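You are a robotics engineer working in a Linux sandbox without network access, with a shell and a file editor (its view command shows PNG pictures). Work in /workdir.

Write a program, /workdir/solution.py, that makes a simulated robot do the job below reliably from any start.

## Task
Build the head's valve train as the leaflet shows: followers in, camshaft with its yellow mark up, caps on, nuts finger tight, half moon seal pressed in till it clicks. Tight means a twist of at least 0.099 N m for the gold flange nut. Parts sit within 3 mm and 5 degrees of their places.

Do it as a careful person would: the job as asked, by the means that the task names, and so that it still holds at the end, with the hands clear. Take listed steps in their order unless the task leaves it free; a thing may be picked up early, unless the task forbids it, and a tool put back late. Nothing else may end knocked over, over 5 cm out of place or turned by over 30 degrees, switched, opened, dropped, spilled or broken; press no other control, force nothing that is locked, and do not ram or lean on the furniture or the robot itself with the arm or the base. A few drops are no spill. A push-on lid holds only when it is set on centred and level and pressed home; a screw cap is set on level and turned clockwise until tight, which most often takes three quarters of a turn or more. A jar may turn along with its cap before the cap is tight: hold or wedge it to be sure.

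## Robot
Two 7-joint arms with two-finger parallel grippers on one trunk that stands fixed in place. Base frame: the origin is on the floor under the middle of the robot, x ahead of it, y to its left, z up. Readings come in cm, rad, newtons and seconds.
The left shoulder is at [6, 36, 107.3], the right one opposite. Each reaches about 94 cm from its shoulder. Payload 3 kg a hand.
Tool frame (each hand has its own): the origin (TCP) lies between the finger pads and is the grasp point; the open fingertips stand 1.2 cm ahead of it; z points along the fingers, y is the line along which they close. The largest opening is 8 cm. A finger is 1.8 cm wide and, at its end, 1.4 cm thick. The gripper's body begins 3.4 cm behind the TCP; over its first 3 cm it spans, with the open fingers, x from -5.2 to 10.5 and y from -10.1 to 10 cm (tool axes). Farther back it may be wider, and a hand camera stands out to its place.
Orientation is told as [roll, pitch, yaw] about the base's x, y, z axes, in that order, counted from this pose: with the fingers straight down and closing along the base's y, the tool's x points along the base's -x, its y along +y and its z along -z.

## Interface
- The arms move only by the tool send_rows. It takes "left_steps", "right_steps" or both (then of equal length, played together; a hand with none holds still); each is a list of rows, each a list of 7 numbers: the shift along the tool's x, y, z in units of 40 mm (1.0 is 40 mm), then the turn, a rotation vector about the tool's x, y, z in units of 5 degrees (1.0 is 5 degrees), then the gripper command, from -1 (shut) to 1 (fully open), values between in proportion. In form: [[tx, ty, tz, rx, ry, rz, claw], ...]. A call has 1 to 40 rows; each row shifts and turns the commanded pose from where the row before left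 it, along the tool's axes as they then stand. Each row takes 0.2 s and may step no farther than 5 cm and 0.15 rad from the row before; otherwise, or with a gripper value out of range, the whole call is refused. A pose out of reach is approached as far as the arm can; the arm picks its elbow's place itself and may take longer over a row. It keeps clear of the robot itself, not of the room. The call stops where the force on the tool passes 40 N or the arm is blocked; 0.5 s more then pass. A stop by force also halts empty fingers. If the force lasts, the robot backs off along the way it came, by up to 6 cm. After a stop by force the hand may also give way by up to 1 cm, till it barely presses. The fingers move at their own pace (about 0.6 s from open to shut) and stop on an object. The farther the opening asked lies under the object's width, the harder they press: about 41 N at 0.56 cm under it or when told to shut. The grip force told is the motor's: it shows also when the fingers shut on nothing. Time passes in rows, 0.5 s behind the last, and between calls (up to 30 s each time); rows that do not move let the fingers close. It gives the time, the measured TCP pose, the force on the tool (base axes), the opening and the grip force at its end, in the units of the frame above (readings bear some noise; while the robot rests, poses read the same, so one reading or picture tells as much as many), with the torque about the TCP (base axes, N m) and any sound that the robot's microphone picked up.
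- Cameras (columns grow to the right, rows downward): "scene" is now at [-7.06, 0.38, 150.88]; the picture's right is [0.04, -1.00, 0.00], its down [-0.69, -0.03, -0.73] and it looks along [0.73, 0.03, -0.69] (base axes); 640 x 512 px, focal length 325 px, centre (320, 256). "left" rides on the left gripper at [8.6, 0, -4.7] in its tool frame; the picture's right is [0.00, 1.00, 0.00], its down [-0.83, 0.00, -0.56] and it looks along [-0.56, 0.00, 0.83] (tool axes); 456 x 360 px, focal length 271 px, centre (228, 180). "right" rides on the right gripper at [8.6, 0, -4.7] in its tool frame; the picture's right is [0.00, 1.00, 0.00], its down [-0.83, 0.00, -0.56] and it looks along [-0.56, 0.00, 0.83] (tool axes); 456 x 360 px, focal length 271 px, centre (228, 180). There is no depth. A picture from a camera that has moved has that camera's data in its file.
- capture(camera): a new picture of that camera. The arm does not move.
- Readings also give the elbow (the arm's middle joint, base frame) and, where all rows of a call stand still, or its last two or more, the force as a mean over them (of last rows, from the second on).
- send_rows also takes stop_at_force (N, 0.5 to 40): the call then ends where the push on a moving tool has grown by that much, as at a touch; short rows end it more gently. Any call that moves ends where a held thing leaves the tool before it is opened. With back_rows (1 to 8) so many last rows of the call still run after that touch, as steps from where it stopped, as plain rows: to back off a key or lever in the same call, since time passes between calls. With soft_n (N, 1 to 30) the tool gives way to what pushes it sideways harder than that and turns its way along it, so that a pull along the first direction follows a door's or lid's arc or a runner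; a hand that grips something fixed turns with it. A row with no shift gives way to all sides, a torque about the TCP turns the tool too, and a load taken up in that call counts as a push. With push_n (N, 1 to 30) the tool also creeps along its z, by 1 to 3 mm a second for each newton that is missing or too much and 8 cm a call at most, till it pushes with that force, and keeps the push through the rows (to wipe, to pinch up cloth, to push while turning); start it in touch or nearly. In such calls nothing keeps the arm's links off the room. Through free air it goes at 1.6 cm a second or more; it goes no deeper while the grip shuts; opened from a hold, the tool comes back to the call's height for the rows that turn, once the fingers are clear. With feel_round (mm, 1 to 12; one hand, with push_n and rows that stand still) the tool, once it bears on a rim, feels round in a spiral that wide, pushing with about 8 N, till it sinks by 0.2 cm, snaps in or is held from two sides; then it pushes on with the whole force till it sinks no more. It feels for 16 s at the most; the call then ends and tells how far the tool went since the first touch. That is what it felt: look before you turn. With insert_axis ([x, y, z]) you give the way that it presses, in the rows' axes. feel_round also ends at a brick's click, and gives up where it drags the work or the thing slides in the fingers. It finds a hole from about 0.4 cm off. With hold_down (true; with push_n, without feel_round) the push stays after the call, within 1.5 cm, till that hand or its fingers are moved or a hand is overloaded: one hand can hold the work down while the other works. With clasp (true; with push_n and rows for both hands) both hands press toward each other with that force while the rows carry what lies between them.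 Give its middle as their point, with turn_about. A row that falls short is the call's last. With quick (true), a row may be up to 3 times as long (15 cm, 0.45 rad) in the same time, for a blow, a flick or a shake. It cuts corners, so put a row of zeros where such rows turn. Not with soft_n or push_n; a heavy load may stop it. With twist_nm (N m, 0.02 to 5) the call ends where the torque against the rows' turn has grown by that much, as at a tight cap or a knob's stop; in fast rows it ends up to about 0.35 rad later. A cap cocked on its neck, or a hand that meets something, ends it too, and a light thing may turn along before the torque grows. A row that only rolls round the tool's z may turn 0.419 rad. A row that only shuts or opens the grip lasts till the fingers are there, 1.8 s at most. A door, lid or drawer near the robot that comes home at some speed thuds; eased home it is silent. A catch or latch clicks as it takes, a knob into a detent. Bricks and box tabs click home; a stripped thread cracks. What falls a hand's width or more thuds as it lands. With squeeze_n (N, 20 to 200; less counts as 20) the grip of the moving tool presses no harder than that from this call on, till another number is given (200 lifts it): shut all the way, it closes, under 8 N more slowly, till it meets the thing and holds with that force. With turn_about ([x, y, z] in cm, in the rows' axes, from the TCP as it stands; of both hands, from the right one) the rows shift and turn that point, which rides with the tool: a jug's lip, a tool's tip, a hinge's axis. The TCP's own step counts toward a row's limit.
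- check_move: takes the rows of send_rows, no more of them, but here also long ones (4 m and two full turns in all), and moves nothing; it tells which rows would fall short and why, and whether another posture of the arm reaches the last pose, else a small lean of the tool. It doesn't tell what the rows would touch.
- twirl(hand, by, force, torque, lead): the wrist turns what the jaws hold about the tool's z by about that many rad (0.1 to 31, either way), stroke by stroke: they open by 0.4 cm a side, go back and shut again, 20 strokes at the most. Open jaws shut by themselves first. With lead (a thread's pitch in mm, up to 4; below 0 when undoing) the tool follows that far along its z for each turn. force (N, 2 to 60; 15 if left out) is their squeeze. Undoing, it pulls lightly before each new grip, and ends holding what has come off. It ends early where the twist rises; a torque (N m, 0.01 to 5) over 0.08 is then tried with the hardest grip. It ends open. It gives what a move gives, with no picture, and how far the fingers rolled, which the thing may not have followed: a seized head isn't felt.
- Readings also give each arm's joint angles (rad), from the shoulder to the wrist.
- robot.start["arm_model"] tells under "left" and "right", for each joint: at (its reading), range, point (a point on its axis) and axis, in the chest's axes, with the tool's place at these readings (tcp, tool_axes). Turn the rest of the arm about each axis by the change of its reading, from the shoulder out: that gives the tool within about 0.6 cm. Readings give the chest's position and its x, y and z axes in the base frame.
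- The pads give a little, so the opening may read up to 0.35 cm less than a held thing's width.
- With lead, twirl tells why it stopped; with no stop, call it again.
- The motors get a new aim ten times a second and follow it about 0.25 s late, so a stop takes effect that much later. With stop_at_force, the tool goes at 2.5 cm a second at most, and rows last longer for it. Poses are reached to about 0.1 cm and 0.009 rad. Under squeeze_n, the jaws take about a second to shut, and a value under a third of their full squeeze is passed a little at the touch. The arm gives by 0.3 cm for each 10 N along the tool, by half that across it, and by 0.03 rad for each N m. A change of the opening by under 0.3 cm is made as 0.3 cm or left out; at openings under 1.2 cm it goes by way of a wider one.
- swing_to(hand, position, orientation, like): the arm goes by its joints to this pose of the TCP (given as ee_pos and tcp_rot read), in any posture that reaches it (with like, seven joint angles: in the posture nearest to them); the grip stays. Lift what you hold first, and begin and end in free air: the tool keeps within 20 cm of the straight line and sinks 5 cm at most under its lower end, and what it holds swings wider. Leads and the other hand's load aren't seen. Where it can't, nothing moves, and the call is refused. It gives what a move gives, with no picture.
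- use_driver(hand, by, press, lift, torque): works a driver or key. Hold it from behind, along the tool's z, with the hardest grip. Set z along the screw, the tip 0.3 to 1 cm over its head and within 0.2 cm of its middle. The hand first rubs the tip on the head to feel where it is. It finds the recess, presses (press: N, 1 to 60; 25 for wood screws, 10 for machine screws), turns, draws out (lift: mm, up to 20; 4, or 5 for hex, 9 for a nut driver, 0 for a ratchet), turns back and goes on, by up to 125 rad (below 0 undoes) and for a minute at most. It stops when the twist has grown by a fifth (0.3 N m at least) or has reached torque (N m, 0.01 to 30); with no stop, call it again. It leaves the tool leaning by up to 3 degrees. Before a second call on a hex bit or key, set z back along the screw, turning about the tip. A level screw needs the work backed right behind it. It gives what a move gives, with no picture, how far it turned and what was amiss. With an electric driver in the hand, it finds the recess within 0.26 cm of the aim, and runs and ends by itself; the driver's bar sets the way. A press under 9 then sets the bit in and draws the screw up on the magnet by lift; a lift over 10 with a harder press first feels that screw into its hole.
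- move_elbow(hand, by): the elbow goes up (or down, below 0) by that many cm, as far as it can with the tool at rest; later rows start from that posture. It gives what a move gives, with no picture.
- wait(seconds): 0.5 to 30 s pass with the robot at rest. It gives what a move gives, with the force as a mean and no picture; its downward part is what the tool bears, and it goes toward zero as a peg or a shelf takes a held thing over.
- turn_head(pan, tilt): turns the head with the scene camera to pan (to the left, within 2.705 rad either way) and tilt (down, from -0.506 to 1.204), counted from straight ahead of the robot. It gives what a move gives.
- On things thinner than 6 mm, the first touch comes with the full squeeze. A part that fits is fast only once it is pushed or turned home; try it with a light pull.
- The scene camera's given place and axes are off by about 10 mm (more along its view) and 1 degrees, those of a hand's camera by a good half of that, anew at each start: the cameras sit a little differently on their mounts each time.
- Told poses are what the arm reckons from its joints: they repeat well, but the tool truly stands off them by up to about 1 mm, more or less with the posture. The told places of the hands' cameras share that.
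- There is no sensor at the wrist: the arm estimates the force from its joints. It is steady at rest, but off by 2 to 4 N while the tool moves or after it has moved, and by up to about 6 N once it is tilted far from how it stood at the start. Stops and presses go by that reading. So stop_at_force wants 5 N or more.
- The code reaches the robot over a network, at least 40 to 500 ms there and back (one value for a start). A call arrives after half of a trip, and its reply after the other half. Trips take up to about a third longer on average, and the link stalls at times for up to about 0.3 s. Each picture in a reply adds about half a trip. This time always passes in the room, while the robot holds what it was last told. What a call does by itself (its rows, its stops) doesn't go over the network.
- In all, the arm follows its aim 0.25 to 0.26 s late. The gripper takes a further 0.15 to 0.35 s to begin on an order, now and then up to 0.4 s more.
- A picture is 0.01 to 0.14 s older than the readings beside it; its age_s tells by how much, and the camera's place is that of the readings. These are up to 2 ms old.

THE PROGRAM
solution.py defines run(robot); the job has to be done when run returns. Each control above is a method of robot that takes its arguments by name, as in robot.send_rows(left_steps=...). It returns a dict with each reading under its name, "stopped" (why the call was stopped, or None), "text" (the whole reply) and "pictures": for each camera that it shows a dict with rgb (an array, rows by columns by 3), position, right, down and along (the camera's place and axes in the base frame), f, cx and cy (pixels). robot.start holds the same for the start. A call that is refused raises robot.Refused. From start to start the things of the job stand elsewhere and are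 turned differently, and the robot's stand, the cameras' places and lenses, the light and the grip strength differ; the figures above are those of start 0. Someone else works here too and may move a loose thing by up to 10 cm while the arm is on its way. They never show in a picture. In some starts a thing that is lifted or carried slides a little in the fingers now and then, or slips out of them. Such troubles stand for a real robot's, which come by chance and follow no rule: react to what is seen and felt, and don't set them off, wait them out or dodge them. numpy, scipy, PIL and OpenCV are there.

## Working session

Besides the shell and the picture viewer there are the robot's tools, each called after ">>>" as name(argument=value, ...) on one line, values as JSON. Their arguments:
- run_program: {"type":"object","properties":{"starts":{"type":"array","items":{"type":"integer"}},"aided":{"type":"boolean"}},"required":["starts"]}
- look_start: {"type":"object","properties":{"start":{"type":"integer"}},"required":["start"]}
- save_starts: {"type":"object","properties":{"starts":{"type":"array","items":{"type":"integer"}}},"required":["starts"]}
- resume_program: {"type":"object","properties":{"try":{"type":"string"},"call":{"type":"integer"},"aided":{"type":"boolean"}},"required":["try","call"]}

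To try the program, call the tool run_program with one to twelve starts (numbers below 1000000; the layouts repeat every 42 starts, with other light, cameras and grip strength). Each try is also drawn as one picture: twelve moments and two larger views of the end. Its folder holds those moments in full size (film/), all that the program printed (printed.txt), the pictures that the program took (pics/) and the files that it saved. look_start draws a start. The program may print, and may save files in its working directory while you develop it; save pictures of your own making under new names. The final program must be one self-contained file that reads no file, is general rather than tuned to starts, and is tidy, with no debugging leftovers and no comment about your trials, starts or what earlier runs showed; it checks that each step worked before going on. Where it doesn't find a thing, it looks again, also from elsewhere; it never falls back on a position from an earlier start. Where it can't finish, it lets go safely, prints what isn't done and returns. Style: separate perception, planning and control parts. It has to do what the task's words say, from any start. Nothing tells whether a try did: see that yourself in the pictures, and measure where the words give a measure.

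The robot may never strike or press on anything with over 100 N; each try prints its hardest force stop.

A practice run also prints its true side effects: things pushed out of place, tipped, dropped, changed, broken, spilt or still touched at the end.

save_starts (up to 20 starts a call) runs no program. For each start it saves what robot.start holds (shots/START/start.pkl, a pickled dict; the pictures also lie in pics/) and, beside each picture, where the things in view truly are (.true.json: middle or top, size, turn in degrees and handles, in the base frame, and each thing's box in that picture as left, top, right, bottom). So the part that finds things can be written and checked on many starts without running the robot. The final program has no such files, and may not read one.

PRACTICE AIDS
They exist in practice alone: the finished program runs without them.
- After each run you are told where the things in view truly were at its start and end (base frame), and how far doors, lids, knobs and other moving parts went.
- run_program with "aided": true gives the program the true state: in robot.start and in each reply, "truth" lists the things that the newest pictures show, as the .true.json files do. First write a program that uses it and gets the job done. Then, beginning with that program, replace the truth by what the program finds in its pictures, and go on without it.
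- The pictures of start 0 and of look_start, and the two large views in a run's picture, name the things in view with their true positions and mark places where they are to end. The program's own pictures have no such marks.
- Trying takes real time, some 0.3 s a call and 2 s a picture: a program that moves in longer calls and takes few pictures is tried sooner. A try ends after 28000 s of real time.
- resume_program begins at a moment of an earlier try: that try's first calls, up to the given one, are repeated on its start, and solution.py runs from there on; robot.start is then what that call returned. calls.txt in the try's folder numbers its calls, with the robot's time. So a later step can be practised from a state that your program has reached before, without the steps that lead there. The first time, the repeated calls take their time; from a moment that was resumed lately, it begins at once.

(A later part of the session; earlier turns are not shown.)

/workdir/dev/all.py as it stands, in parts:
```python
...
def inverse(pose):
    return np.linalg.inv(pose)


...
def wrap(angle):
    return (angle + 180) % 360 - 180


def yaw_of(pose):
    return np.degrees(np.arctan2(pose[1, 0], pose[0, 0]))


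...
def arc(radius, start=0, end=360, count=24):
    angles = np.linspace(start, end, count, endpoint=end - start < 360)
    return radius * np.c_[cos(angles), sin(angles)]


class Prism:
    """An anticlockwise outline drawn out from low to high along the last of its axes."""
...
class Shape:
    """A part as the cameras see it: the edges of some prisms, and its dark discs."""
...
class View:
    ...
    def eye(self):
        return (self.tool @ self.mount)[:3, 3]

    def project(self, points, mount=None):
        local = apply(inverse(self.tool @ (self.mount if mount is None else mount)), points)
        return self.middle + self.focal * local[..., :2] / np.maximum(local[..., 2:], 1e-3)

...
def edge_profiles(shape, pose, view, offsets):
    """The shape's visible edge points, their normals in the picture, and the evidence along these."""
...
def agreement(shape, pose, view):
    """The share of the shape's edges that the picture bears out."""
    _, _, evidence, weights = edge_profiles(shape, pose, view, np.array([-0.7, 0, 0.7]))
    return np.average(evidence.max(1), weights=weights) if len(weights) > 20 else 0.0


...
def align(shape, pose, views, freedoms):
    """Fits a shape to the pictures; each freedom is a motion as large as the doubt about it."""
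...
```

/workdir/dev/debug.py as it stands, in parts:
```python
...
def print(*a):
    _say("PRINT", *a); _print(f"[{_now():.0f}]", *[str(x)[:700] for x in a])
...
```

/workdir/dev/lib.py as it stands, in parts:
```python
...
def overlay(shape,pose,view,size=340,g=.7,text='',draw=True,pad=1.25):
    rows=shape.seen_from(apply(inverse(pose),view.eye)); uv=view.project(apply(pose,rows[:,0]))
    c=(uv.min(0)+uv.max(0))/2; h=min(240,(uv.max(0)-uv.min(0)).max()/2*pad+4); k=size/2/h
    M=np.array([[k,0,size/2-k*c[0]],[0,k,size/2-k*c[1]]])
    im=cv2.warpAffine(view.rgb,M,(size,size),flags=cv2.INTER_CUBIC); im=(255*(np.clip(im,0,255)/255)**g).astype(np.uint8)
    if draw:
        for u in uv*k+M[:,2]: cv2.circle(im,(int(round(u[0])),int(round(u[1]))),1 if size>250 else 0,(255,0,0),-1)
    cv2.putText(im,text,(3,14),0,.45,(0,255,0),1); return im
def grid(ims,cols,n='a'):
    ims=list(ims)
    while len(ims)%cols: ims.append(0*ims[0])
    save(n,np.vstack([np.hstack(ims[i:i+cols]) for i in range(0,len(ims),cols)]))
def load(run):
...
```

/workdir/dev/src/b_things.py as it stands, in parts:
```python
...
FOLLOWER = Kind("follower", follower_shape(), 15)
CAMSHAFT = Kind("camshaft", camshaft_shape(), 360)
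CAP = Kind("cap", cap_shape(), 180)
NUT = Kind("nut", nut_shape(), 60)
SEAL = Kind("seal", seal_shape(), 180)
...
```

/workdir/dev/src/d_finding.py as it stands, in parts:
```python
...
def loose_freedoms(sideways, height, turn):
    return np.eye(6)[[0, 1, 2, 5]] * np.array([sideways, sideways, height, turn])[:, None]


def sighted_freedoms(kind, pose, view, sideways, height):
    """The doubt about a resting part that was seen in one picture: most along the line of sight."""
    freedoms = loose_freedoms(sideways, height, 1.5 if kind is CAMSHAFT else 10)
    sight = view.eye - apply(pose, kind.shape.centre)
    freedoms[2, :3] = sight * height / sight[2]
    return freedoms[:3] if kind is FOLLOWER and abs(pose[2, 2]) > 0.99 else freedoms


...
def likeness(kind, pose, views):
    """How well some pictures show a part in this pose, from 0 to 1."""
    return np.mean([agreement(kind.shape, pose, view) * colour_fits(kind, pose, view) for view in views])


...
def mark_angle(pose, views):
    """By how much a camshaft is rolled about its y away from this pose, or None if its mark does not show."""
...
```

>>> run_program(starts=[0,16,20,7,3,14], aided=true)

```text
start 0: the program ran to its end; ended at 131 s after 71 calls; force stops 0; side effects: none; picture: runs/023_start0/film.png
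truly, at the start (base frame, cm): cam follower middle [65.1, 27.5, 74.3], turned -95.0 degrees; cam follower middle [64.6, 21.3, 74.3], turned -95.0 degrees; cam follower middle [71.1, 26.9, 74.3], turned -95.0 degrees; cam follower middle [70.5, 20.8, 74.3], turned -95.0 degrees; cam follower middle [77.1, 26.4, 74.3], turned -95.0 degrees; cam follower middle [76.5, 20.2, 74.3], turned -95.0 degrees; new camshaft middle [64.5, -1.0, 76.2], turned -90.0 degrees; cam cap middle [70.5, -27.6, 73.8], turned -2.0 degrees; cam cap middle [75.1, -27.8, 73.8], turned -2.0 degrees; cam cap middle [79.7, -27.9, 73.8], turned -2.0 degrees; gold flange nut middle [61.4, -22.9, 73.3], turned -92.0 degrees; gold flange nut middle [61.3, -27.4, 73.3], turned -92.0 degrees; gold flange nut middle [61.2, -31.9, 73.3], turned -92.0 degrees; gold flange nut middle [66.0, -23.0, 73.3], turned -92.0 degrees; gold flange nut middle [65.9, -27.5, 73.3], turned -92.0 degrees; gold flange nut middle [65.8, -32.0, 73.3], turned -92.0 degrees
truly, at the end (base frame, cm): cam follower middle [65.1, 27.5, 74.3], turned -95.0 degrees; cam follower middle [64.6, 21.3, 74.3], turned -95.0 degrees; cam follower middle [71.1, 26.9, 74.3], turned -95.0 degrees; cam follower middle [70.5, 20.8, 74.3], turned -95.0 degrees; cam follower middle [77.1, 26.4, 74.3], turned -95.0 degrees; cam follower middle [76.5, 20.2, 74.3], turned -95.0 degrees; new camshaft middle [64.5, -1.0, 76.2], turned -90.0 degrees; cam cap middle [70.5, -27.6, 73.8], turned -2.0 degrees; cam cap middle [75.1, -27.8, 73.8], turned -2.0 degrees; cam cap middle [79.7, -27.9, 73.8], turned -2.0 degrees; gold flange nut middle [61.4, -22.9, 73.3], turned -92.0 degrees; gold flange nut middle [61.3, -27.4, 73.3], turned -92.0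 degrees; gold flange nut middle [61.2, -31.9, 73.3], turned -92.0 degrees; gold flange nut middle [66.0, -23.0, 73.3], turned -92.0 degrees; gold flange nut middle [65.9, -27.5, 73.3], turned -92.0 degrees; gold flange nut middle [65.8, -32.0, 73.3], turned -92.0 degrees

start 16: the program ran to its end; ended at 148 s after 74 calls; force stops 0; side effects: none; picture: runs/023_start16/film.png
truly, at the start (base frame, cm): cam follower middle [57.7, -10.5, 74.3], turned -78.0 degrees; cam follower middle [59.0, -16.6, 74.3], turned -78.0 degrees; cam follower middle [63.6, -9.3, 74.3], turned -78.0 degrees; cam follower middle [64.9, -15.3, 74.3], turned -78.0 degrees; cam follower middle [69.5, -8.0, 74.3], turned -78.0 degrees; cam follower middle [70.7, -14.1, 74.3], turned -78.0 degrees; new camshaft middle [49.5, -37.4, 76.2], turned -95.0 degrees; cam cap middle [56.5, -61.8, 73.8], turned -1.0 degrees; cam cap middle [61.1, -61.8, 73.8], turned -1.0 degrees; cam cap middle [65.7, -61.9, 73.8], turned -1.0 degrees; gold flange nut middle [47.4, -57.1, 73.3], turned -91.0 degrees; gold flange nut middle [47.3, -61.6, 73.3], turned -91.0 degrees; gold flange nut middle [47.2, -66.1, 73.3], turned -91.0 degrees; gold flange nut middle [52.0, -57.2, 73.3], turned -91.0 degrees; gold flange nut middle [51.9, -61.7, 73.3], turned -91.0 degrees; gold flange nut middle [51.8, -66.2, 73.3], turned -91.0 degrees
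truly, at the end (base frame, cm): cam follower middle [57.7, -10.5, 74.3], turned -78.0 degrees; cam follower middle [59.0, -16.6, 74.3], turned -78.0 degrees; cam follower middle [63.6, -9.3, 74.3], turned -78.0 degrees; cam follower middle [64.9, -15.3, 74.3], turned -78.0 degrees; cam follower middle [69.5, -8.0, 74.3], turned -78.0 degrees; cam follower middle [70.7, -14.1, 74.3], turned -78.0 degrees; new camshaft middle [49.5, -37.4, 76.2], turned -95.0 degrees; cam cap middle [56.5, -61.8, 73.8], turned -1.0 degrees; cam cap middle [61.1, -61.8, 73.8], turned -1.0 degrees; cam cap middle [65.7, -61.9, 73.8], turned -1.0 degrees; gold flange nut middle [47.4, -57.1, 73.3], turned -91.0 degrees; gold flange nut middle [47.3, -61.6, 73.3], turned -91.0 degrees; gold flange nut middle [47.2, -66.1, 73.3], turned -91.0 degrees; gold flange nut middle [52.0, -57.2, 73.3], turned -91.0 degrees; gold flange nut middle [51.9, -61.7, 73.3], turned -91.0 degrees; gold flange nut middle [51.8, -66.2, 73.3], turned -91.0 degrees

start 20: the program ran to its end; ended at 133 s after 64 calls; force stops 0; side effects: none; picture: runs/023_start20/film.png
truly, at the start (base frame, cm): cam follower middle [72.1, 6.0, 74.3], turned -92.0 degrees; cam follower middle [71.9, -0.2, 74.3], turned -92.0 degrees; cam follower middle [78.1, 5.7, 74.3], turned -92.0 degrees; cam follower middle [77.9, -0.5, 74.3], turned -92.0 degrees; cam follower middle [84.1, 5.5, 74.3], turned -92.0 degrees; cam follower middle [83.9, -0.7, 74.3], turned -92.0 degrees; new camshaft middle [64.7, -20.8, 76.2], turned -95.0 degrees; cam cap middle [73.2, -45.2, 73.8], turned -3.0 degrees; cam cap middle [77.8, -45.4, 73.8], turned -3.0 degrees; cam cap middle [82.4, -45.6, 73.8],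 turned -3.0 degrees; gold flange nut middle [64.2, -40.3, 73.3], turned -93.0 degrees; gold flange nut middle [64.0, -44.8, 73.3], turned -93.0 degrees; gold flange nut middle [63.8, -49.2, 73.3], turned -93.0 degrees; gold flange nut middle [68.8, -40.5, 73.3], turned -93.0 degrees; gold flange nut middle [68.6, -45.0, 73.3], turned -93.0 degrees; gold flange nut middle [68.4, -49.5, 73.3], turned -93.0 degrees
truly, at the end (base frame, cm): cam follower middle [72.1, 6.0, 74.3], turned -92.0 degrees; cam follower middle [71.9, -0.2, 74.3], turned -92.0 degrees; cam follower middle [78.1, 5.7, 74.3], turned -92.0 degrees; cam follower middle [77.9, -0.5, 74.3], turned -92.0 degrees; cam follower middle [84.1, 5.5, 74.3], turned -92.0 degrees; cam follower middle [83.9, -0.7, 74.3], turned -92.0 degrees; new camshaft middle [64.7, -20.8, 76.2], turned -95.0 degrees; cam cap middle [73.2, -45.2, 73.8], turned -3.0 degrees; cam cap middle [77.8, -45.4, 73.8], turned -3.0 degrees; cam cap middle [82.4, -45.6, 73.8], turned -3.0 degrees; gold flange nut middle [64.2, -40.3, 73.3], turned -93.0 degrees; gold flange nut middle [64.0, -44.8, 73.3], turned -93.0 degrees; gold flange nut middle [63.8, -49.2, 73.3], turned -93.0 degrees; gold flange nut middle [68.8, -40.5, 73.3], turned -93.0 degrees; gold flange nut middle [68.6, -45.0, 73.3], turned -93.0 degrees; gold flange nut middle [68.4, -49.5, 73.3], turned -93.0 degrees

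start 7: the program ran to its end; ended at 143 s after 73 calls; force stops 0; side effects: none; picture: runs/023_start7/film.png
truly, at the start (base frame, cm): cam follower middle [64.3, 35.8, 74.3], turned -86.0 degrees; cam follower middle [64.7, 29.6, 74.3], turned -86.0 degrees; cam follower middle [70.3, 36.2, 74.3], turned -86.0 degrees; cam follower middle [70.7, 30.0, 74.3], turned -86.0 degrees; cam follower middle [76.3, 36.6, 74.3], turned -86.0 degrees; cam follower middle [76.7, 30.4, 74.3], turned -86.0 degrees; new camshaft middle [64.1, 7.4, 76.2], turned -87.0 degrees; cam cap middle [68.9, -17.1, 73.8], turned -1.0 degrees; cam cap middle [73.5, -17.2, 73.8], turned -1.0 degrees; cam cap middle [78.1, -17.2, 73.8], turned -1.0 degrees; gold flange nut middle [59.8, -12.5, 73.3], turned -91.0 degrees; gold flange nut middle [59.7, -17.0, 73.3], turned -91.0 degrees; gold flange nut middle [59.7, -21.5, 73.3], turned -91.0 degrees; gold flange nut middle [64.4, -12.6, 73.3], turned -91.0 degrees; gold flange nut middle [64.3, -17.1, 73.3], turned -91.0 degrees; gold flange nut middle [64.3, -21.6, 73.3], turned -91.0 degrees
truly, at the end (base frame, cm): cam follower middle [64.3, 35.8, 74.3], turned -86.0 degrees; cam follower middle [64.7, 29.6, 74.3], turned -86.0 degrees; cam follower middle [70.3, 36.2, 74.3], turned -86.0 degrees; cam follower middle [70.7, 30.0, 74.3], turned -86.0 degrees; cam follower middle [76.3, 36.6, 74.3], turned -86.0 degrees; cam follower middle [76.7, 30.4, 74.3], turned -86.0 degrees; new camshaft middle [64.1, 7.4, 76.2], turned -87.0 degrees; cam cap middle [68.9, -17.1, 73.8], turned -1.0 degrees; cam cap middle [73.5, -17.2, 73.8], turned -1.0 degrees; cam cap middle [78.1, -17.2, 73.8], turned -1.0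 degrees; gold flange nut middle [59.8, -12.5, 73.3], turned -91.0 degrees; gold flange nut middle [59.7, -17.0, 73.3], turned -91.0 degrees; gold flange nut middle [59.7, -21.5, 73.3], turned -91.0 degrees; gold flange nut middle [61.7, -14.1, 73.3], turned -86.0 degrees; gold flange nut middle [64.3, -17.1, 73.3], turned -91.0 degrees; gold flange nut middle [64.3, -21.6, 73.3], turned -91.0 degrees

start 3: the program ran to its end; ended at 112 s after 67 calls; force stops 0; side effects: none; picture: runs/023_start3/film.png
truly, at the start (base frame, cm): cam follower middle [65.7, 26.0, 74.3], turned -92.0 degrees; cam follower middle [65.4, 19.8, 74.3], turned -92.0 degrees; cam follower middle [71.7, 25.8, 74.3], turned -92.0 degrees; cam follower middle [71.4, 19.6, 74.3], turned -92.0 degrees; cam follower middle [77.7, 25.5, 74.3], turned -92.0 degrees; cam follower middle [77.4, 19.3, 74.3], turned -92.0 degrees; new camshaft middle [63.5, -0.8, 76.2], turned -99.0 degrees; cam cap middle [70.9, -25.5, 73.8], turned 0.0 degrees; cam cap middle [75.5, -25.4, 73.8], turned 0.0 degrees; cam cap middle [80.1, -25.4, 73.8], turned 0.0 degrees; gold flange nut middle [61.7, -21.0, 73.3], turned -90.0 degrees; gold flange nut middle [61.7, -25.5, 73.3], turned -90.0 degrees; gold flange nut middle [61.7, -30.0, 73.3], turned -90.0 degrees; gold flange nut middle [66.3, -21.0, 73.3], turned -90.0 degrees; gold flange nut middle [66.3, -25.5, 73.3], turned -90.0 degrees; gold flange nut middle [66.3, -30.0, 73.3], turned -90.0 degrees
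truly, at the end (base frame, cm): cam follower middle [65.7, 26.0, 74.3], turned -92.0 degrees; cam follower middle [65.4, 19.8, 74.3], turned -92.0 degrees; cam follower middle [71.7, 25.8, 74.3], turned -92.0 degrees; cam follower middle [71.4, 19.6, 74.3], turned -92.0 degrees; cam follower middle [77.7, 25.5, 74.3], turned -92.0 degrees; cam follower middle [77.4, 19.3, 74.3], turned -92.0 degrees; new camshaft middle [63.5, -0.8, 76.2], turned -99.0 degrees; cam cap middle [70.9, -25.5, 73.8], turned 0.0 degrees; cam cap middle [75.5, -25.4, 73.8], turned 0.0 degrees; cam cap middle [80.1, -25.4, 73.8], turned 0.0 degrees; gold flange nut middle [61.7, -21.0, 73.3], turned -90.0 degrees; gold flange nut middle [61.7, -25.5, 73.3], turned -90.0 degrees; gold flange nut middle [61.7, -30.0, 73.3], turned -90.0 degrees; gold flange nut middle [66.3, -21.0, 73.3], turned -90.0 degrees; gold flange nut middle [66.3, -25.5, 73.3], turned -90.0 degrees; gold flange nut middle [66.3, -30.0, 73.3], turned -90.0 degrees

start 14: the program ran to its end; ended at 150 s after 69 calls; force stops 0; side effects: none; picture: runs/023_start14/film.png
truly, at the start (base frame, cm): cam follower middle [72.2, 17.0, 74.3], turned -103.0 degrees; cam follower middle [70.8, 11.0, 74.3], turned -103.0 degrees; cam follower middle [78.0, 15.7, 74.3], turned -103.0 degrees; cam follower middle [76.6, 9.6, 74.3], turned -103.0 degrees; cam follower middle [83.9, 14.3, 74.3], turned -103.0 degrees; cam follower middle [82.5, 8.3, 74.3], turned -103.0 degrees; new camshaft middle [61.7, -12.8, 76.2], turned -91.0 degrees; cam cap middle [71.5, -36.8, 73.8], turned 0.0 degrees; cam cap middle [76.1, -36.8, 73.8], turned 0.0 degrees; cam cap middle [80.7, -36.9, 73.8], turned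 0.0 degrees; gold flange nut middle [62.3, -32.2, 73.3], turned -90.0 degrees; gold flange nut middle [62.3, -36.7, 73.3], turned -90.0 degrees; gold flange nut middle [62.2, -41.2, 73.3], turned -90.0 degrees; gold flange nut middle [66.9, -32.3, 73.3], turned -90.0 degrees; gold flange nut middle [66.9, -36.8, 73.3], turned -90.0 degrees; gold flange nut middle [66.8, -41.3, 73.3], turned -90.0 degrees
truly, at the end (base frame, cm): cam follower middle [72.2, 17.0, 74.3], turned -103.0 degrees; cam follower middle [70.8, 11.0, 74.3], turned -103.0 degrees; cam follower middle [78.0, 15.7, 74.3], turned -103.0 degrees; cam follower middle [76.6, 9.6, 74.3], turned -103.0 degrees; cam follower middle [83.9, 14.3, 74.3], turned -103.0 degrees; cam follower middle [82.5, 8.3, 74.3], turned -103.0 degrees; new camshaft middle [61.7, -12.8, 76.2], turned -91.0 degrees; cam cap middle [71.5, -36.8, 73.8], turned 0.0 degrees; cam cap middle [76.1, -36.8, 73.8], turned 0.0 degrees; cam cap middle [80.7, -36.9, 73.8], turned 0.0 degrees; gold flange nut middle [62.3, -32.2, 73.3], turned -90.0 degrees; gold flange nut middle [62.3, -36.7, 73.3], turned -90.0 degrees; gold flange nut middle [62.2, -41.2, 73.3], turned -90.0 degrees; gold flange nut middle [66.9, -32.3, 73.3], turned -90.0 degrees; gold flange nut middle [66.9, -36.8, 73.3], turned -90.0 degrees; gold flange nut middle [66.8, -41.3, 73.3], turned -90.0 degrees
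```

```bash
cd /workdir; for d in runs/023_*; do echo == $d; grep "calib [6]\|take\|PRINT\|#" $d/log.txt | cut -c1-200; done
```

```text
== runs/023_start0
[   29.1]    calib 6 [7, 7, 6, 6, 6, 6] head (0.08 0.38 -0.67 | 0.4 0.0 0.0) mount (-0.34 -0.12 0.52 | -0.5 0.0 -0.2) misfit 0.074
[   55.0]    calib 6 [8, 8, 7, 6, 6, 6] head (0.09 0.42 -0.70 | 0.4 0.0 0.0) mount (0.79 0.07 1.07 | -0.1 -0.3 0.0) misfit 0.066
[   69.3]    take follower left 0.011731624355092037 (-14.82 22.32 -8.18 | -65.1 -0.0 -0.0)
[   77.3]    take follower left 0.2815632235930974 (-2.31 27.39 -8.07 | 54.9 -8.0 -0.0)
[   97.4]    take cap right 0.0711751675223037 (-9.04 -26.59 -8.79 | 87.9 -0.0 0.0)
[  107.9]    take cap right 0.07346983327293595 (0.16 -26.91 -8.79 | 87.9 -0.0 0.0)
[  111.6]    take nut right 0.017523386374845698 (-18.35 -30.87 -9.78 | 57.9 -0.0 -0.0)
[  116.1]    take nut right 0.06767974963675415 (-13.53 -21.98 -9.67 | 57.9 -8.0 0.0)
[  119.9]    take seal right 0.3373267913230273 (6.65 -27.19 -8.98 | -2.0 -15.0 0.0)
== runs/023_start14
[   32.9]    calib 6 [7, 7, 6, 6, 6, 7] head (-0.74 0.53 0.42 | -0.3 0.0 0.0) mount (-0.33 0.49 -0.76 | 0.2 -0.5 -0.5) misfit 0.072
[   62.8]    calib 6 [8, 8, 8, 6, 5, 6] head (-0.74 0.56 0.45 | -0.3 0.0 0.0) mount (-0.15 -0.13 -1.03 | -0.2 -0.3 0.2) misfit 0.067
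[   87.8]    take follower left 0.013962728290650489 (-8.68 22.02 -8.11 | -73.0 -0.0 -0.0)
[  100.2]    take follower left inf (4.42 25.32 -8.11 | -103.0 -0.0 0.0)
[  109.0]    take cap right 0.09139930835832809 (-8.01 -25.78 -8.72 | 90.0 -0.0 0.0)
[  120.5]    take cap right 0.09138055439573015 (1.19 -25.88 -8.72 | 90.0 -0.0 0.0)
[  125.4]    take nut right 0.04057080445321645 (-17.31 -30.17 -9.71 | 60.0 -0.0 0.0)
[  130.7]    take nut right 0.8469535015337752 (-12.60 -21.27 -9.71 | -0.0 -0.0 0.0)
[  137.7]    take seal right 1.0723844947328014 (7.69 -25.90 -8.98 | -0.6 -15.0 0.0)
== runs/023_start16
[   39.3]    calib 6 [7, 7, 6, 5, 8, 6] head (0.04 -0.54 -0.73 | 0.2 0.0 0.0) mount (0.28 -0.23 0.71 | -0.2 0.2 -0.2) misfit 0.080
[   66.9]    calib 6 [6, 8, 7, 5, 5, 7] head (0.04 -0.37 -0.88 | 0.2 0.0 0.0) mount (0.19 0.38 -0.68 | 0.1 0.3 0.5) misfit 0.101
[   90.4]    take follower right 0.0014921885907599518 (-6.80 25.63 -8.18 | 71.9 -0.0 0.0)
[   96.8]    take follower right 1.2358384268615215 (6.20 22.01 -7.98 | -63.1 -15.0 0.0)
[  114.2]    take cap right 0.14210617216013371 (-8.08 -25.67 -8.79 | 88.9 -0.0 0.0)
[  121.7]    take cap right 0.13491286615550643 (1.12 -25.78 -8.79 | 88.9 -0.0 0.0)
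[  125.1]    take nut right 0.019697577335155474 (-17.39 -29.95 -9.78 | -1.1 -0.0 -0.0)
[  130.3]    take nut right 1.513060756042965 (-12.57 -21.06 -9.53 | -61.1 22.0 -0.0)
[  136.3]    take seal right 0.19763628328655228 (7.62 -25.82 -8.70 | 89.3 -8.0 0.0)
== runs/023_start20
[   39.9]    calib 6 [7, 7, 6, 7, 7, 7] head (0.23 -0.00 -0.64 | 0.3 0.0 0.0) mount (-0.13 0.08 0.35 | -0.2 0.3 0.2) misfit 0.059
[   73.8]    calib 6 [7, 8, 6, 4, 6, 6] head (0.23 -0.04 -0.80 | 0.5 0.0 0.0) mount (-0.19 0.14 -0.03 | 0.4 -0.3 0.1) misfit 0.051
[   90.5]    take follower left 0.15031207856888257 (-7.63 20.77 -8.09 | -32.0 -8.0 0.0)
[  102.2]    take follower left inf (4.56 26.48 -8.20 | -92.0 -0.0 0.0)
[  110.8]    take cap right 0.09955543907320373 (-6.30 -24.23 -8.81 | 87.0 -0.0 0.0)
[  121.4]    take cap right 0.16441003746264785 (2.90 -24.63 -8.70 | 87.0 -8.0 0.0)
[  125.2]    take nut right 0.04968648439459634 (-15.70 -28.24 -9.80 | 57.0 -0.0 0.0)
[  129.4]    take nut left inf (-10.70 -19.54 -9.80 | -3.0 -0.0 0.0)
[  129.4]    take seal left inf (9.39 -24.90 -9.17 | -2.4 -0.0 -0.0)
== runs/023_start3
[   27.6]    calib 6 [7, 8, 6, 6, 5, 7] head (0.15 -0.56 0.51 | 0.0 0.0 0.0) mount (0.08 -0.10 -0.71 | 0.1 0.7 0.1) misfit 0.059
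[   53.0]    calib 6 [8, 8, 6, 6, 5, 6] head (0.16 -0.39 0.52 | -0.1 0.0 0.0) mount (-0.39 0.23 0.73 | 0.0 0.1 -0.0) misfit 0.063
[   67.0]    take follower left 0.004084925177490732 (-14.02 20.87 -8.11 | -62.2 -0.0 -0.0)
[   74.8]    take follower left 0.5178410405942028 (-1.70 26.53 -7.86 | -62.2 22.0 0.0)
[   85.4]    take cap right 0.07159980497464494 (-8.66 -24.45 -8.72 | 89.8 -0.0 0.0)
[   95.0]    take cap right 0.1398143533462119 (0.54 -24.38 -8.61 | 89.8 -8.0 0.0)
[   98.6]    take nut right 0.017660749215191857 (-17.87 -28.92 -9.71 | 59.8 0.0 0.0)
[  102.6]    take nut right 0.9340763578944762 (-13.24 -19.93 -9.60 | -0.2 8.0 0.0)
[  108.2]    take seal left inf (7.04 -24.28 -9.17 | 0.4 -0.0 0.0)
== runs/023_start7
[   29.3]    calib 6 [8, 8, 7, 5, 5, 5] head (-0.01 -0.14 -0.70 | -0.2 0.0 0.0) mount (0.29 0.19 0.52 | -0.1 -0.0 0.0) misfit 0.068
[   56.9]    calib 6 [8, 7, 6, 6, 7, 7] head (-0.08 -0.19 -0.53 | -0.3 0.0 0.0) mount (-0.31 0.31 0.36 | -0.3 0.1 -0.6) misfit 0.060
[   71.8]    take follower left 0.008259439899898836 (-15.18 26.79 -7.97 | -41.2 -0.0 -0.0)
[   79.5]    take follower left 0.1391651098488773 (-2.79 21.36 -7.86 | -86.2 -8.0 0.0)
[   93.5]    take cap right 0.0545447110904546 (-10.72 -26.12 -8.58 | 88.8 -0.0 0.0)
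[  104.5]    take cap right 0.05877895089745141 (-1.52 -26.24 -8.58 | 88.8 -0.0 0.0)
[  108.3]    take nut right 0.0022104020385781383 (-19.93 -30.49 -9.57 | 58.8 -0.0 0.0)
[  112.5]    take nut left 0.30497354818612565 (-15.20 -21.61 -9.38 | -121.2 15.0 0.0)
[  123.5]    take seal right 1.1004172606866351 (4.98 -26.38 -8.98 | -0.8 -15.0 -0.0)
```

```bash
cd /workdir && cat > /tmp/t.py <<'EOF'
exec(open('/workdir/dev/lib.py').read())
rows=[[],[],[]]
for s in (0,3,7,14,16,20):
    L=load(f'023_start{s}'); seal=[p for n,p,f in L['parts'] if n=='seal'][0]
    sv=[i for i,r in enumerate(L['views']) if r['ctx'][-1:]==['survey']]
    i=min(sv,key=lambda i:np.linalg.norm(L['V'][i].project(seal[:3,3])-[228,150]))
    cl=[i for i,r in enumerate(L['views']) if r['ctx'][-1:]==['seal']]
    for k,j in enumerate([i]+cl): rows[k].append(overlay(SEAL.shape,seal,L['V'][j],250,.6,f'{s} {j}',draw=False,pad=2))
    for k in range(1+len(cl),3): rows[k].append(0*rows[0][0])
grid(sum(rows,[]),6)
EOF
python /tmp/t.py
```

```text
(no output)
```

View /workdir/view/a.png

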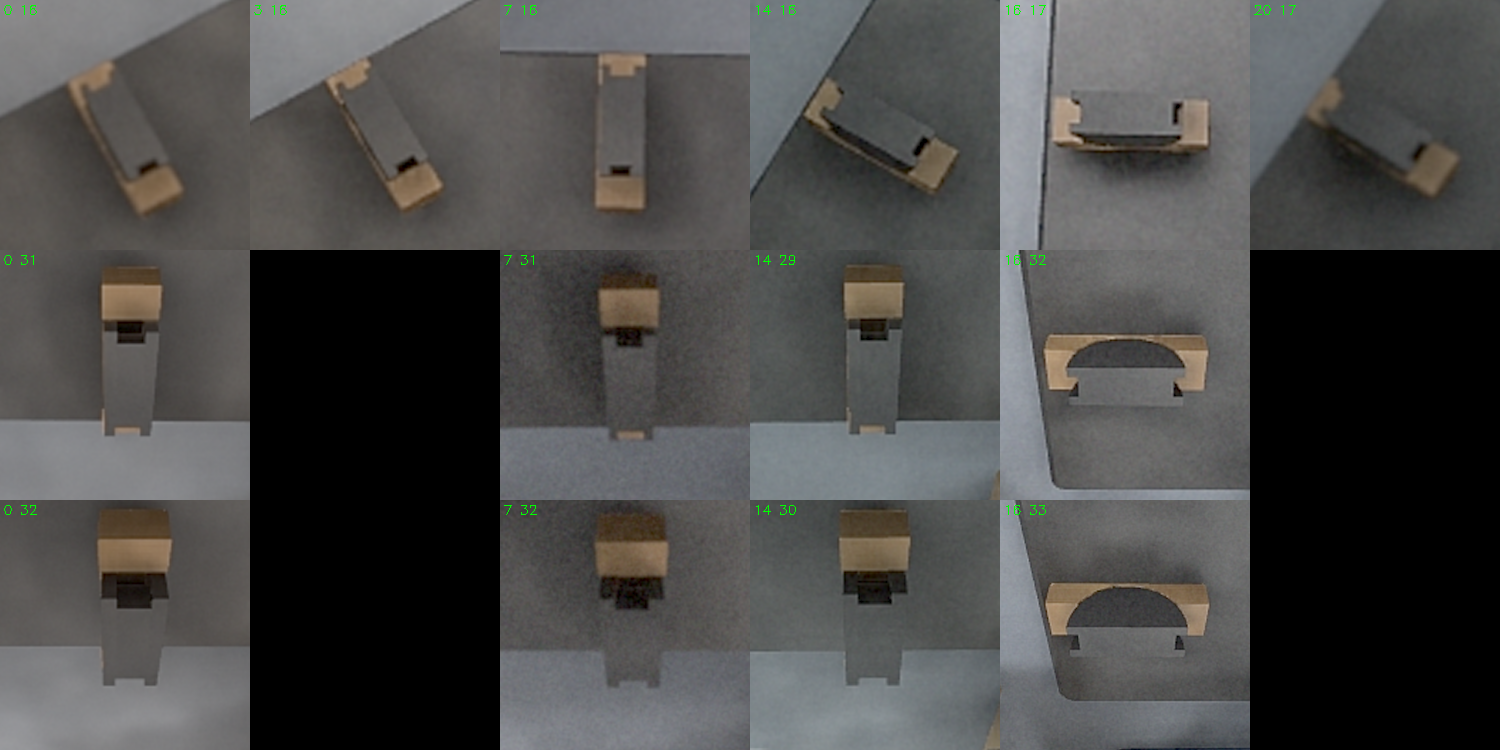

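```bash
cd /workdir && cat > /tmp/t.py <<'EOF'
exec(open('/workdir/dev/lib.py').read())
def cradled(l=2.3,w=.6,top=-.78,bot=-1.78):
    a=np.degrees(np.arcsin(-top/1.7))
    out=np.vstack([[(-l,top),(-l,bot),(l,bot),(l,top)],arc(1.7,360-a,180+a,9)])
    s=Shape(SEAL.shape.prisms+[Prism(out,-w,w,'xzy')],spacing=.15)
    s.rows=s.rows[~np.all(np.abs(s.points)<[1.38,.4,.01],1)]
    return s
ims=[]
C=cradled()
for s in (0,7,14,16):
    L=load(f'023_start{s}'); seal=[p for n,p,f in L['parts'] if n=='seal'][0]
    sv=[i for i,r in enumerate(L['views']) if r['ctx'][-1:]==['survey']]
    i=min(sv,key=lambda i:np.linalg.norm(L['V'][i].project(seal[:3,3])-[228,150]))
    V=[L['V'][j] for j in [i]+[i for i,r in enumerate(L['views']) if r['ctx'][-1:]==['seal']]]
    p=align(C,seal,V,loose_freedoms(.4,.4,5)); print(s,(inverse(seal)@p)[:3,3],[round(agreement(C,p,v),2) for v in V])
    ims+=[overlay(C,p,v,380,.6) for v in V]
grid([ims[i] for i in (0,1,2,6,9,10,11,3)],4)
for s in (0,3,7,14,16,20):
    L=load(f'023_start{s}')
    for k in (FOLLOWER,CAP,NUT):
        ids=[i for i,r in enumerate(L['views']) if r['ctx'][-1:]==[k.name]]
        for a,b in zip(ids[::2],ids[1::2]):
            V=[L['V'][a],L['V'][b]]; t=V[0].rec['target']
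            p=align(k.shape,t,V,sighted_freedoms(k,t,V[0],.35,1.1))
            print(s,k.name,V[0].rec['side'],(p-t)[:3,3],round(wrap(yaw_of(p)-yaw_of(t)),1),[round(likeness(k,p,[v]),2) for v in V])
EOF
python /tmp/t.py
```

```text
0 [ 0.067  0.097 -0.002] [np.float64(0.26), np.float64(0.3), np.float64(0.17)]
7 [0.189 0.21  0.011] [np.float64(0.27), np.float64(0.14), np.float64(0.16)]
14 [-0.109 -0.015  0.149] [np.float64(0.27), np.float64(0.23), np.float64(0.22)]
16 [-0.035 -0.186 -0.02 ] [np.float64(0.3), np.float64(0.39), np.float64(0.43)]
0 follower left [-0.009 -0.149 -0.145] 0.0 [np.float64(0.6), np.float64(0.66)]
0 follower left [ 0.113  0.042 -0.102] 0.0 [np.float64(0.65), np.float64(0.67)]
0 cap right [-0.014  0.103 -0.047] 0.5 [np.float64(0.74), np.float64(0.68)]
0 cap right [-0.029  0.12  -0.009] 0.5 [np.float64(0.74), np.float64(0.68)]
0 nut right [ 0.029  0.202 -0.12 ] 0.7 [np.float64(0.46), np.float64(0.53)]
0 nut right [ 0.063  0.14  -0.014] -1.3 [np.float64(0.49), np.float64(0.54)]
3 follower left [-0.05  -0.093 -0.096] 0.0 [np.float64(0.6), np.float64(0.6)]
3 follower left [-0.168 -0.022 -0.082] 0.0 [np.float64(0.59), np.float64(0.61)]
3 cap right [-0.043  0.116 -0.091] 0.5 [np.float64(0.7), np.float64(0.66)]
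3 cap right [-0.05   0.088 -0.07 ] 0.3 [np.float64(0.68), np.float64(0.65)]
3 nut right [ 0.045  0.069 -0.07 ] -1.8 [np.float64(0.47), np.float64(0.49)]
3 nut right [-0.01   0.052 -0.047] -1.1 [np.float64(0.48), np.float64(0.52)]
7 follower left [ 0.073 -0.047 -0.31 ] 0.0 [np.float64(0.59), np.float64(0.55)]
7 follower left [ 0.013 -0.07  -0.31 ] 0.0 [np.float64(0.56), np.float64(0.55)]
7 cap right [ 0.028  0.163 -0.27 ] 0.7 [np.float64(0.7), np.float64(0.65)]
7 cap right [ 0.017  0.142 -0.255] 0.6 [np.float64(0.7), np.float64(0.66)]
7 nut right [ 0.124  0.243 -0.384] 0.5 [np.float64(0.47), np.float64(0.53)]
7 nut left [0.203 0.23  0.381] 1.4 [np.float64(0.5), np.float64(0.0)]
14 follower left [-0.008 -0.126 -0.144] 0.0 [np.float64(0.62), np.float64(0.57)]
14 cap right [-0.064  0.052 -0.067] -0.3 [np.float64(0.74), np.float64(0.68)]
14 cap right [-0.067  0.079 -0.092] -0.5 [np.float64(0.73), np.float64(0.68)]
14 nut right [ 0.048  0.034 -0.061] -1.5 [np.float64(0.5), np.float64(0.51)]
14 nut right [ 0.036  0.038 -0.071] 1.0 [np.float64(0.48), np.float64(0.49)]
16 follower right [ 0.111  0.05  -0.139] 0.0 [np.float64(0.56), np.float64(0.53)]
16 follower right [ 0.221 -0.249 -0.094] 0.0 [np.float64(0.64), np.float64(0.56)]
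16 cap right [-0.022 -0.032 -0.001] 0.2 [np.float64(0.72), np.float64(0.68)]
16 cap right [-0.045 -0.084  0.006] 0.3 [np.float64(0.72), np.float64(0.68)]
16 nut right [ 0.039 -0.114 -0.019] 0.0 [np.float64(0.5), np.float64(0.5)]
16 nut right [-0.064 -0.042  0.087] -1.8 [np.float64(0.48), np.float64(0.5)]
20 follower left [ 0.258 -0.04  -0.107] 0.0 [np.float64(0.57), np.float64(0.5)]
20 cap right [ 0.021  0.153 -0.027] 0.5 [np.float64(0.74), np.float64(0.69)]
20 cap right [-0.013  0.139  0.045] 0.3 [np.float64(0.7), np.float64(0.7)]
20 nut right [ 0.085  0.08  -0.065] 1.6 [np.float64(0.5), np.float64(0.55)]
```

View /workdir/view/a.png

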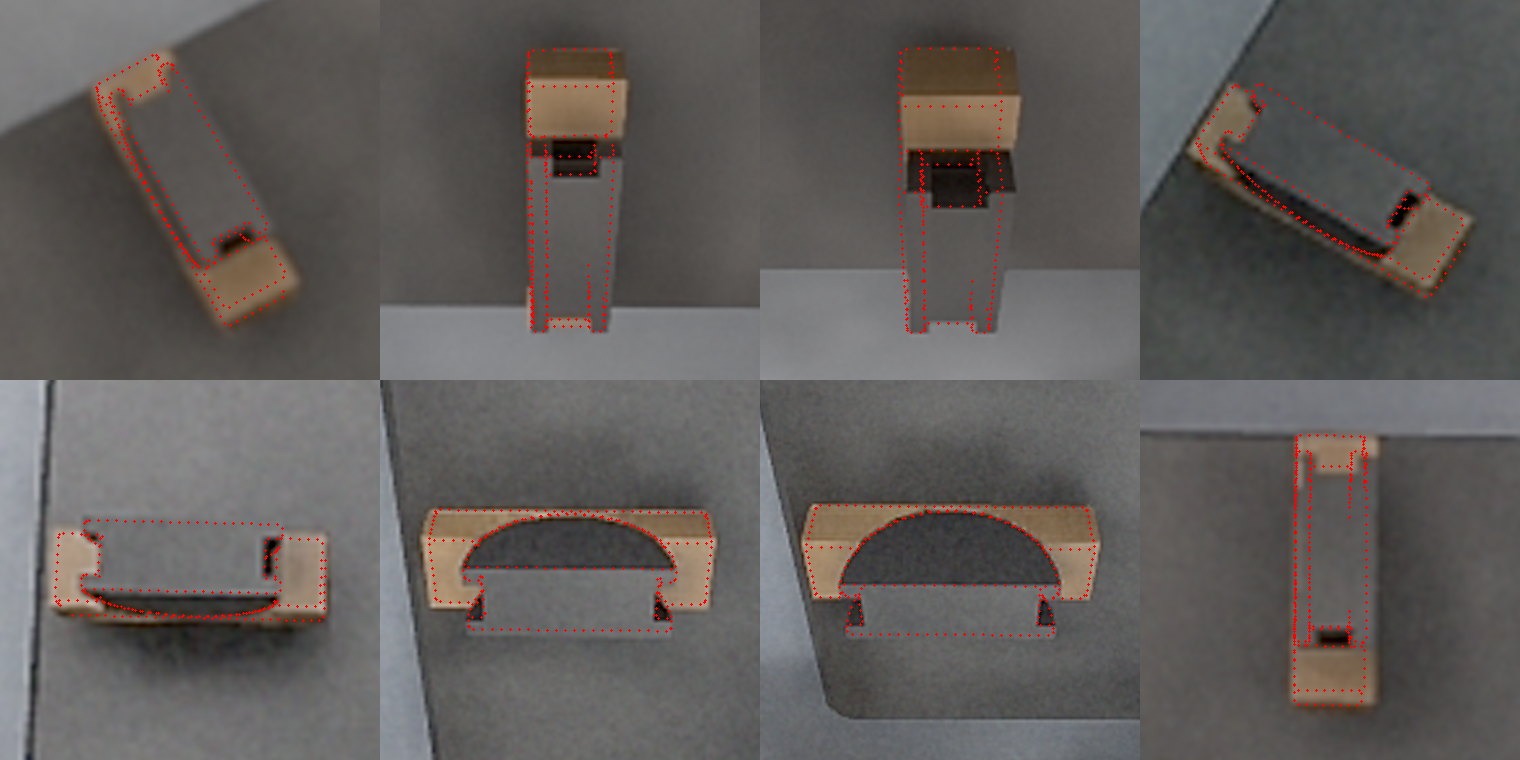

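```bash
cd /workdir && cat > /tmp/t.py <<'EOF'
exec(open('/workdir/dev/lib.py').read())
def cradled(R,r,h,g,l,w,top,bot):
    a=np.degrees(np.arcsin(-top/R))
    out=np.vstack([[(-l,top),(-l,bot),(l,bot),(l,top)],arc(R,360-a,180+a,9)])
    layers=[(R,-h,-g),(r,-g,g),(R,g,h)]
    s=Shape([Prism(arc(q,180,360,13),lo,hi,'xzy') for q,lo,hi in layers]+[Prism(out,-w,w,'xzy')],spacing=.15)
    s.rows=s.rows[~np.all(np.abs(s.points)<[r-.02,g+.05,.01],1)]
    return s
D=[]
for s in (0,7,14,16):
    L=load(f'023_start{s}'); seal=[p for n,p,f in L['parts'] if n=='seal'][0]
    sv=[i for i,r in enumerate(L['views']) if r['ctx'][-1:]==['survey']]
    i=min(sv,key=lambda i:np.linalg.norm(L['V'][i].project(seal[:3,3])-[228,150]))
    V=[L['V'][j] for j in [i]+[i for i,r in enumerate(L['views']) if r['ctx'][-1:]==['seal']]]
    D.append([seal,V[1:]]); D.append([seal,V[:1]])
x=np.array([1.67,1.4,.63,.35,2.42,.7,-.78,-1.78])
def score(x):
    C=cradled(*x); return np.mean([edge_profiles(C,p,v,np.array([-.3,0,.3]))[2].mean() for p,V in D for v in V])
for it in range(3):
    C=cradled(*x)
    for d in D: d[0]=align(C,d[0],d[1],loose_freedoms(.4,.3,4) if len(d[1])>1 else loose_freedoms(.4,.05,4))
    for k in range(8):
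        c=[x+np.eye(8)[k]*e for e in (-.09,-.06,-.03,0,.03,.06,.09)]; sc=[score(q) for q in c]; x=c[int(np.argmax(sc))]
    print(x,max(sc))
C=cradled(*x)
print([[round(float(agreement(C,p,v)),2) for v in V] for p,V in D])
grid([overlay(C,p,V[-1],380,.6) for p,V in D],4)
EOF
python /tmp/t.py
```

```text
[ 1.67  1.37  0.66  0.35  2.42  0.7  -0.84 -1.75] 0.26023772131747247
[ 1.67  1.4   0.66  0.35  2.42  0.7  -0.84 -1.75] 0.270575890363699
[ 1.67  1.4   0.66  0.35  2.42  0.7  -0.84 -1.75] 0.2673410633964262
[[0.37, 0.37], [0.34], [0.24, 0.27], [0.33], [0.33, 0.32], [0.28], [0.47, 0.52], [0.33]]
```

View /workdir/view/a.png

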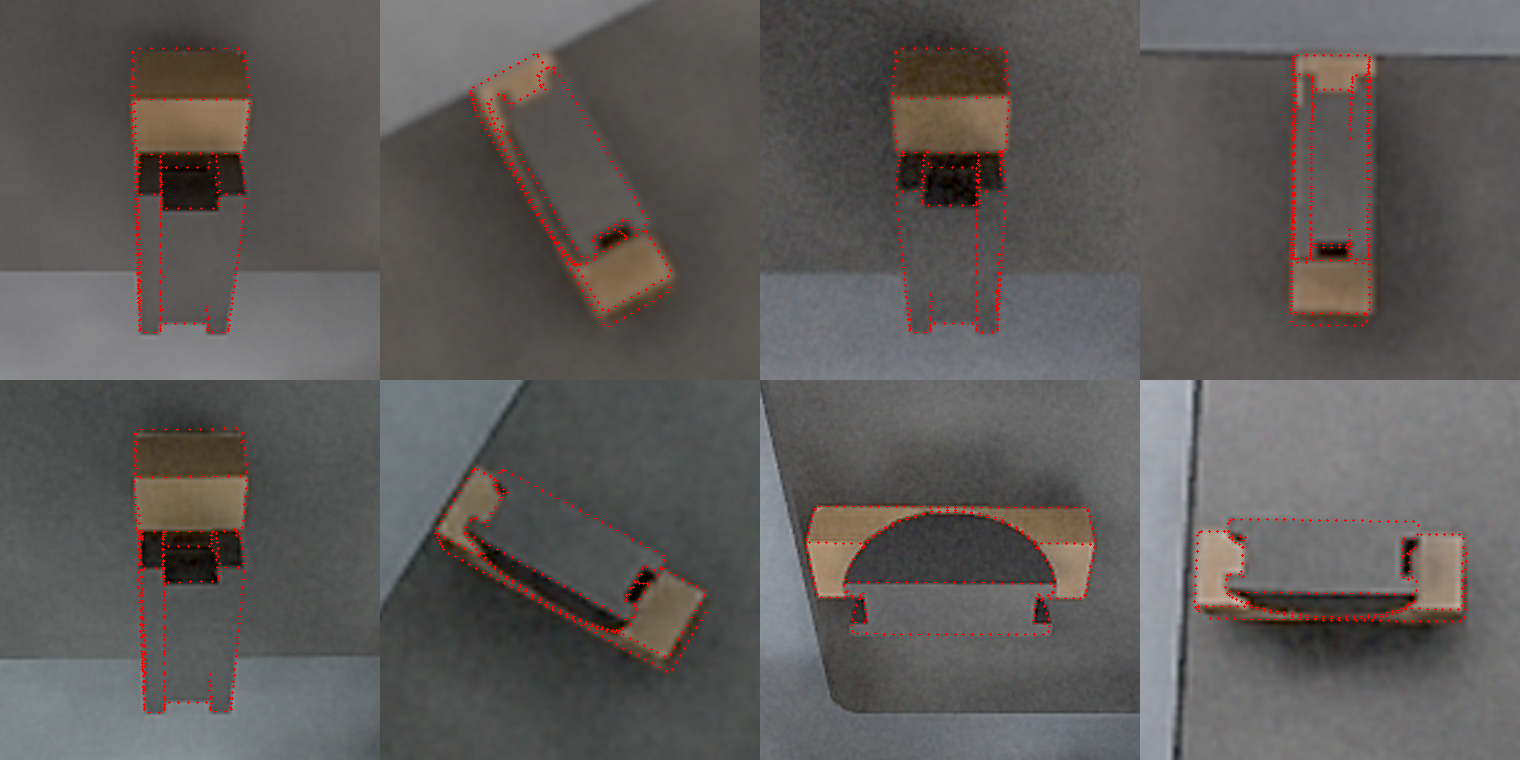

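```bash
cd /workdir && cat > /tmp/t.py <<'EOF'
exec(open('/workdir/dev/lib.py').read())
ims=[]
for s in (0,3,7,14,16,20):
    L=load(f'023_start{s}'); t=[p for n,p,f in L['parts'] if n=='camshaft'][0]
    V=[L['V'][i] for i,r in enumerate(L['views']) if r['ctx'][-1:]==['camshaft']]
    p=align(CAMSHAFT.shape,t,V,sighted_freedoms(CAMSHAFT,t,V[0],.35,1.1))
    print(s,(p-t)[:3,3],round(wrap(yaw_of(p)-yaw_of(t)),2),[round(float(likeness(CAMSHAFT,p,[v])),2) for v in V],[mark_angle(p,[v]) for v in V])
    if s in (0,7,14): ims+=[overlay(CAMSHAFT.shape,p,v,700,.7,pad=1.0)[130:570] for v in V]
grid(ims,2)
EOF
python /tmp/t.py
```

```text
0 [-0.114 -0.074 -0.125] 0.43 [0.26, 0.3] [None, np.float64(3.0)]
3 [ 0.024 -0.15  -0.177] 0.21 [0.31, 0.3] [None, np.float64(2.75)]
7 [ 0.074  0.049 -0.344] 0.22 [0.22, 0.3] [None, np.float64(1.75)]
14 [ 0.038 -0.043 -0.213] 0.27 [0.28, 0.3] [None, np.float64(2.5)]
16 [-0.012 -0.139 -0.168] -0.0 [0.31, 0.33] [None, np.float64(-1.0)]
20 [ 0.054  0.038 -0.133] 0.23 [0.27, 0.29] [None, np.float64(2.7777777777777777)]
```

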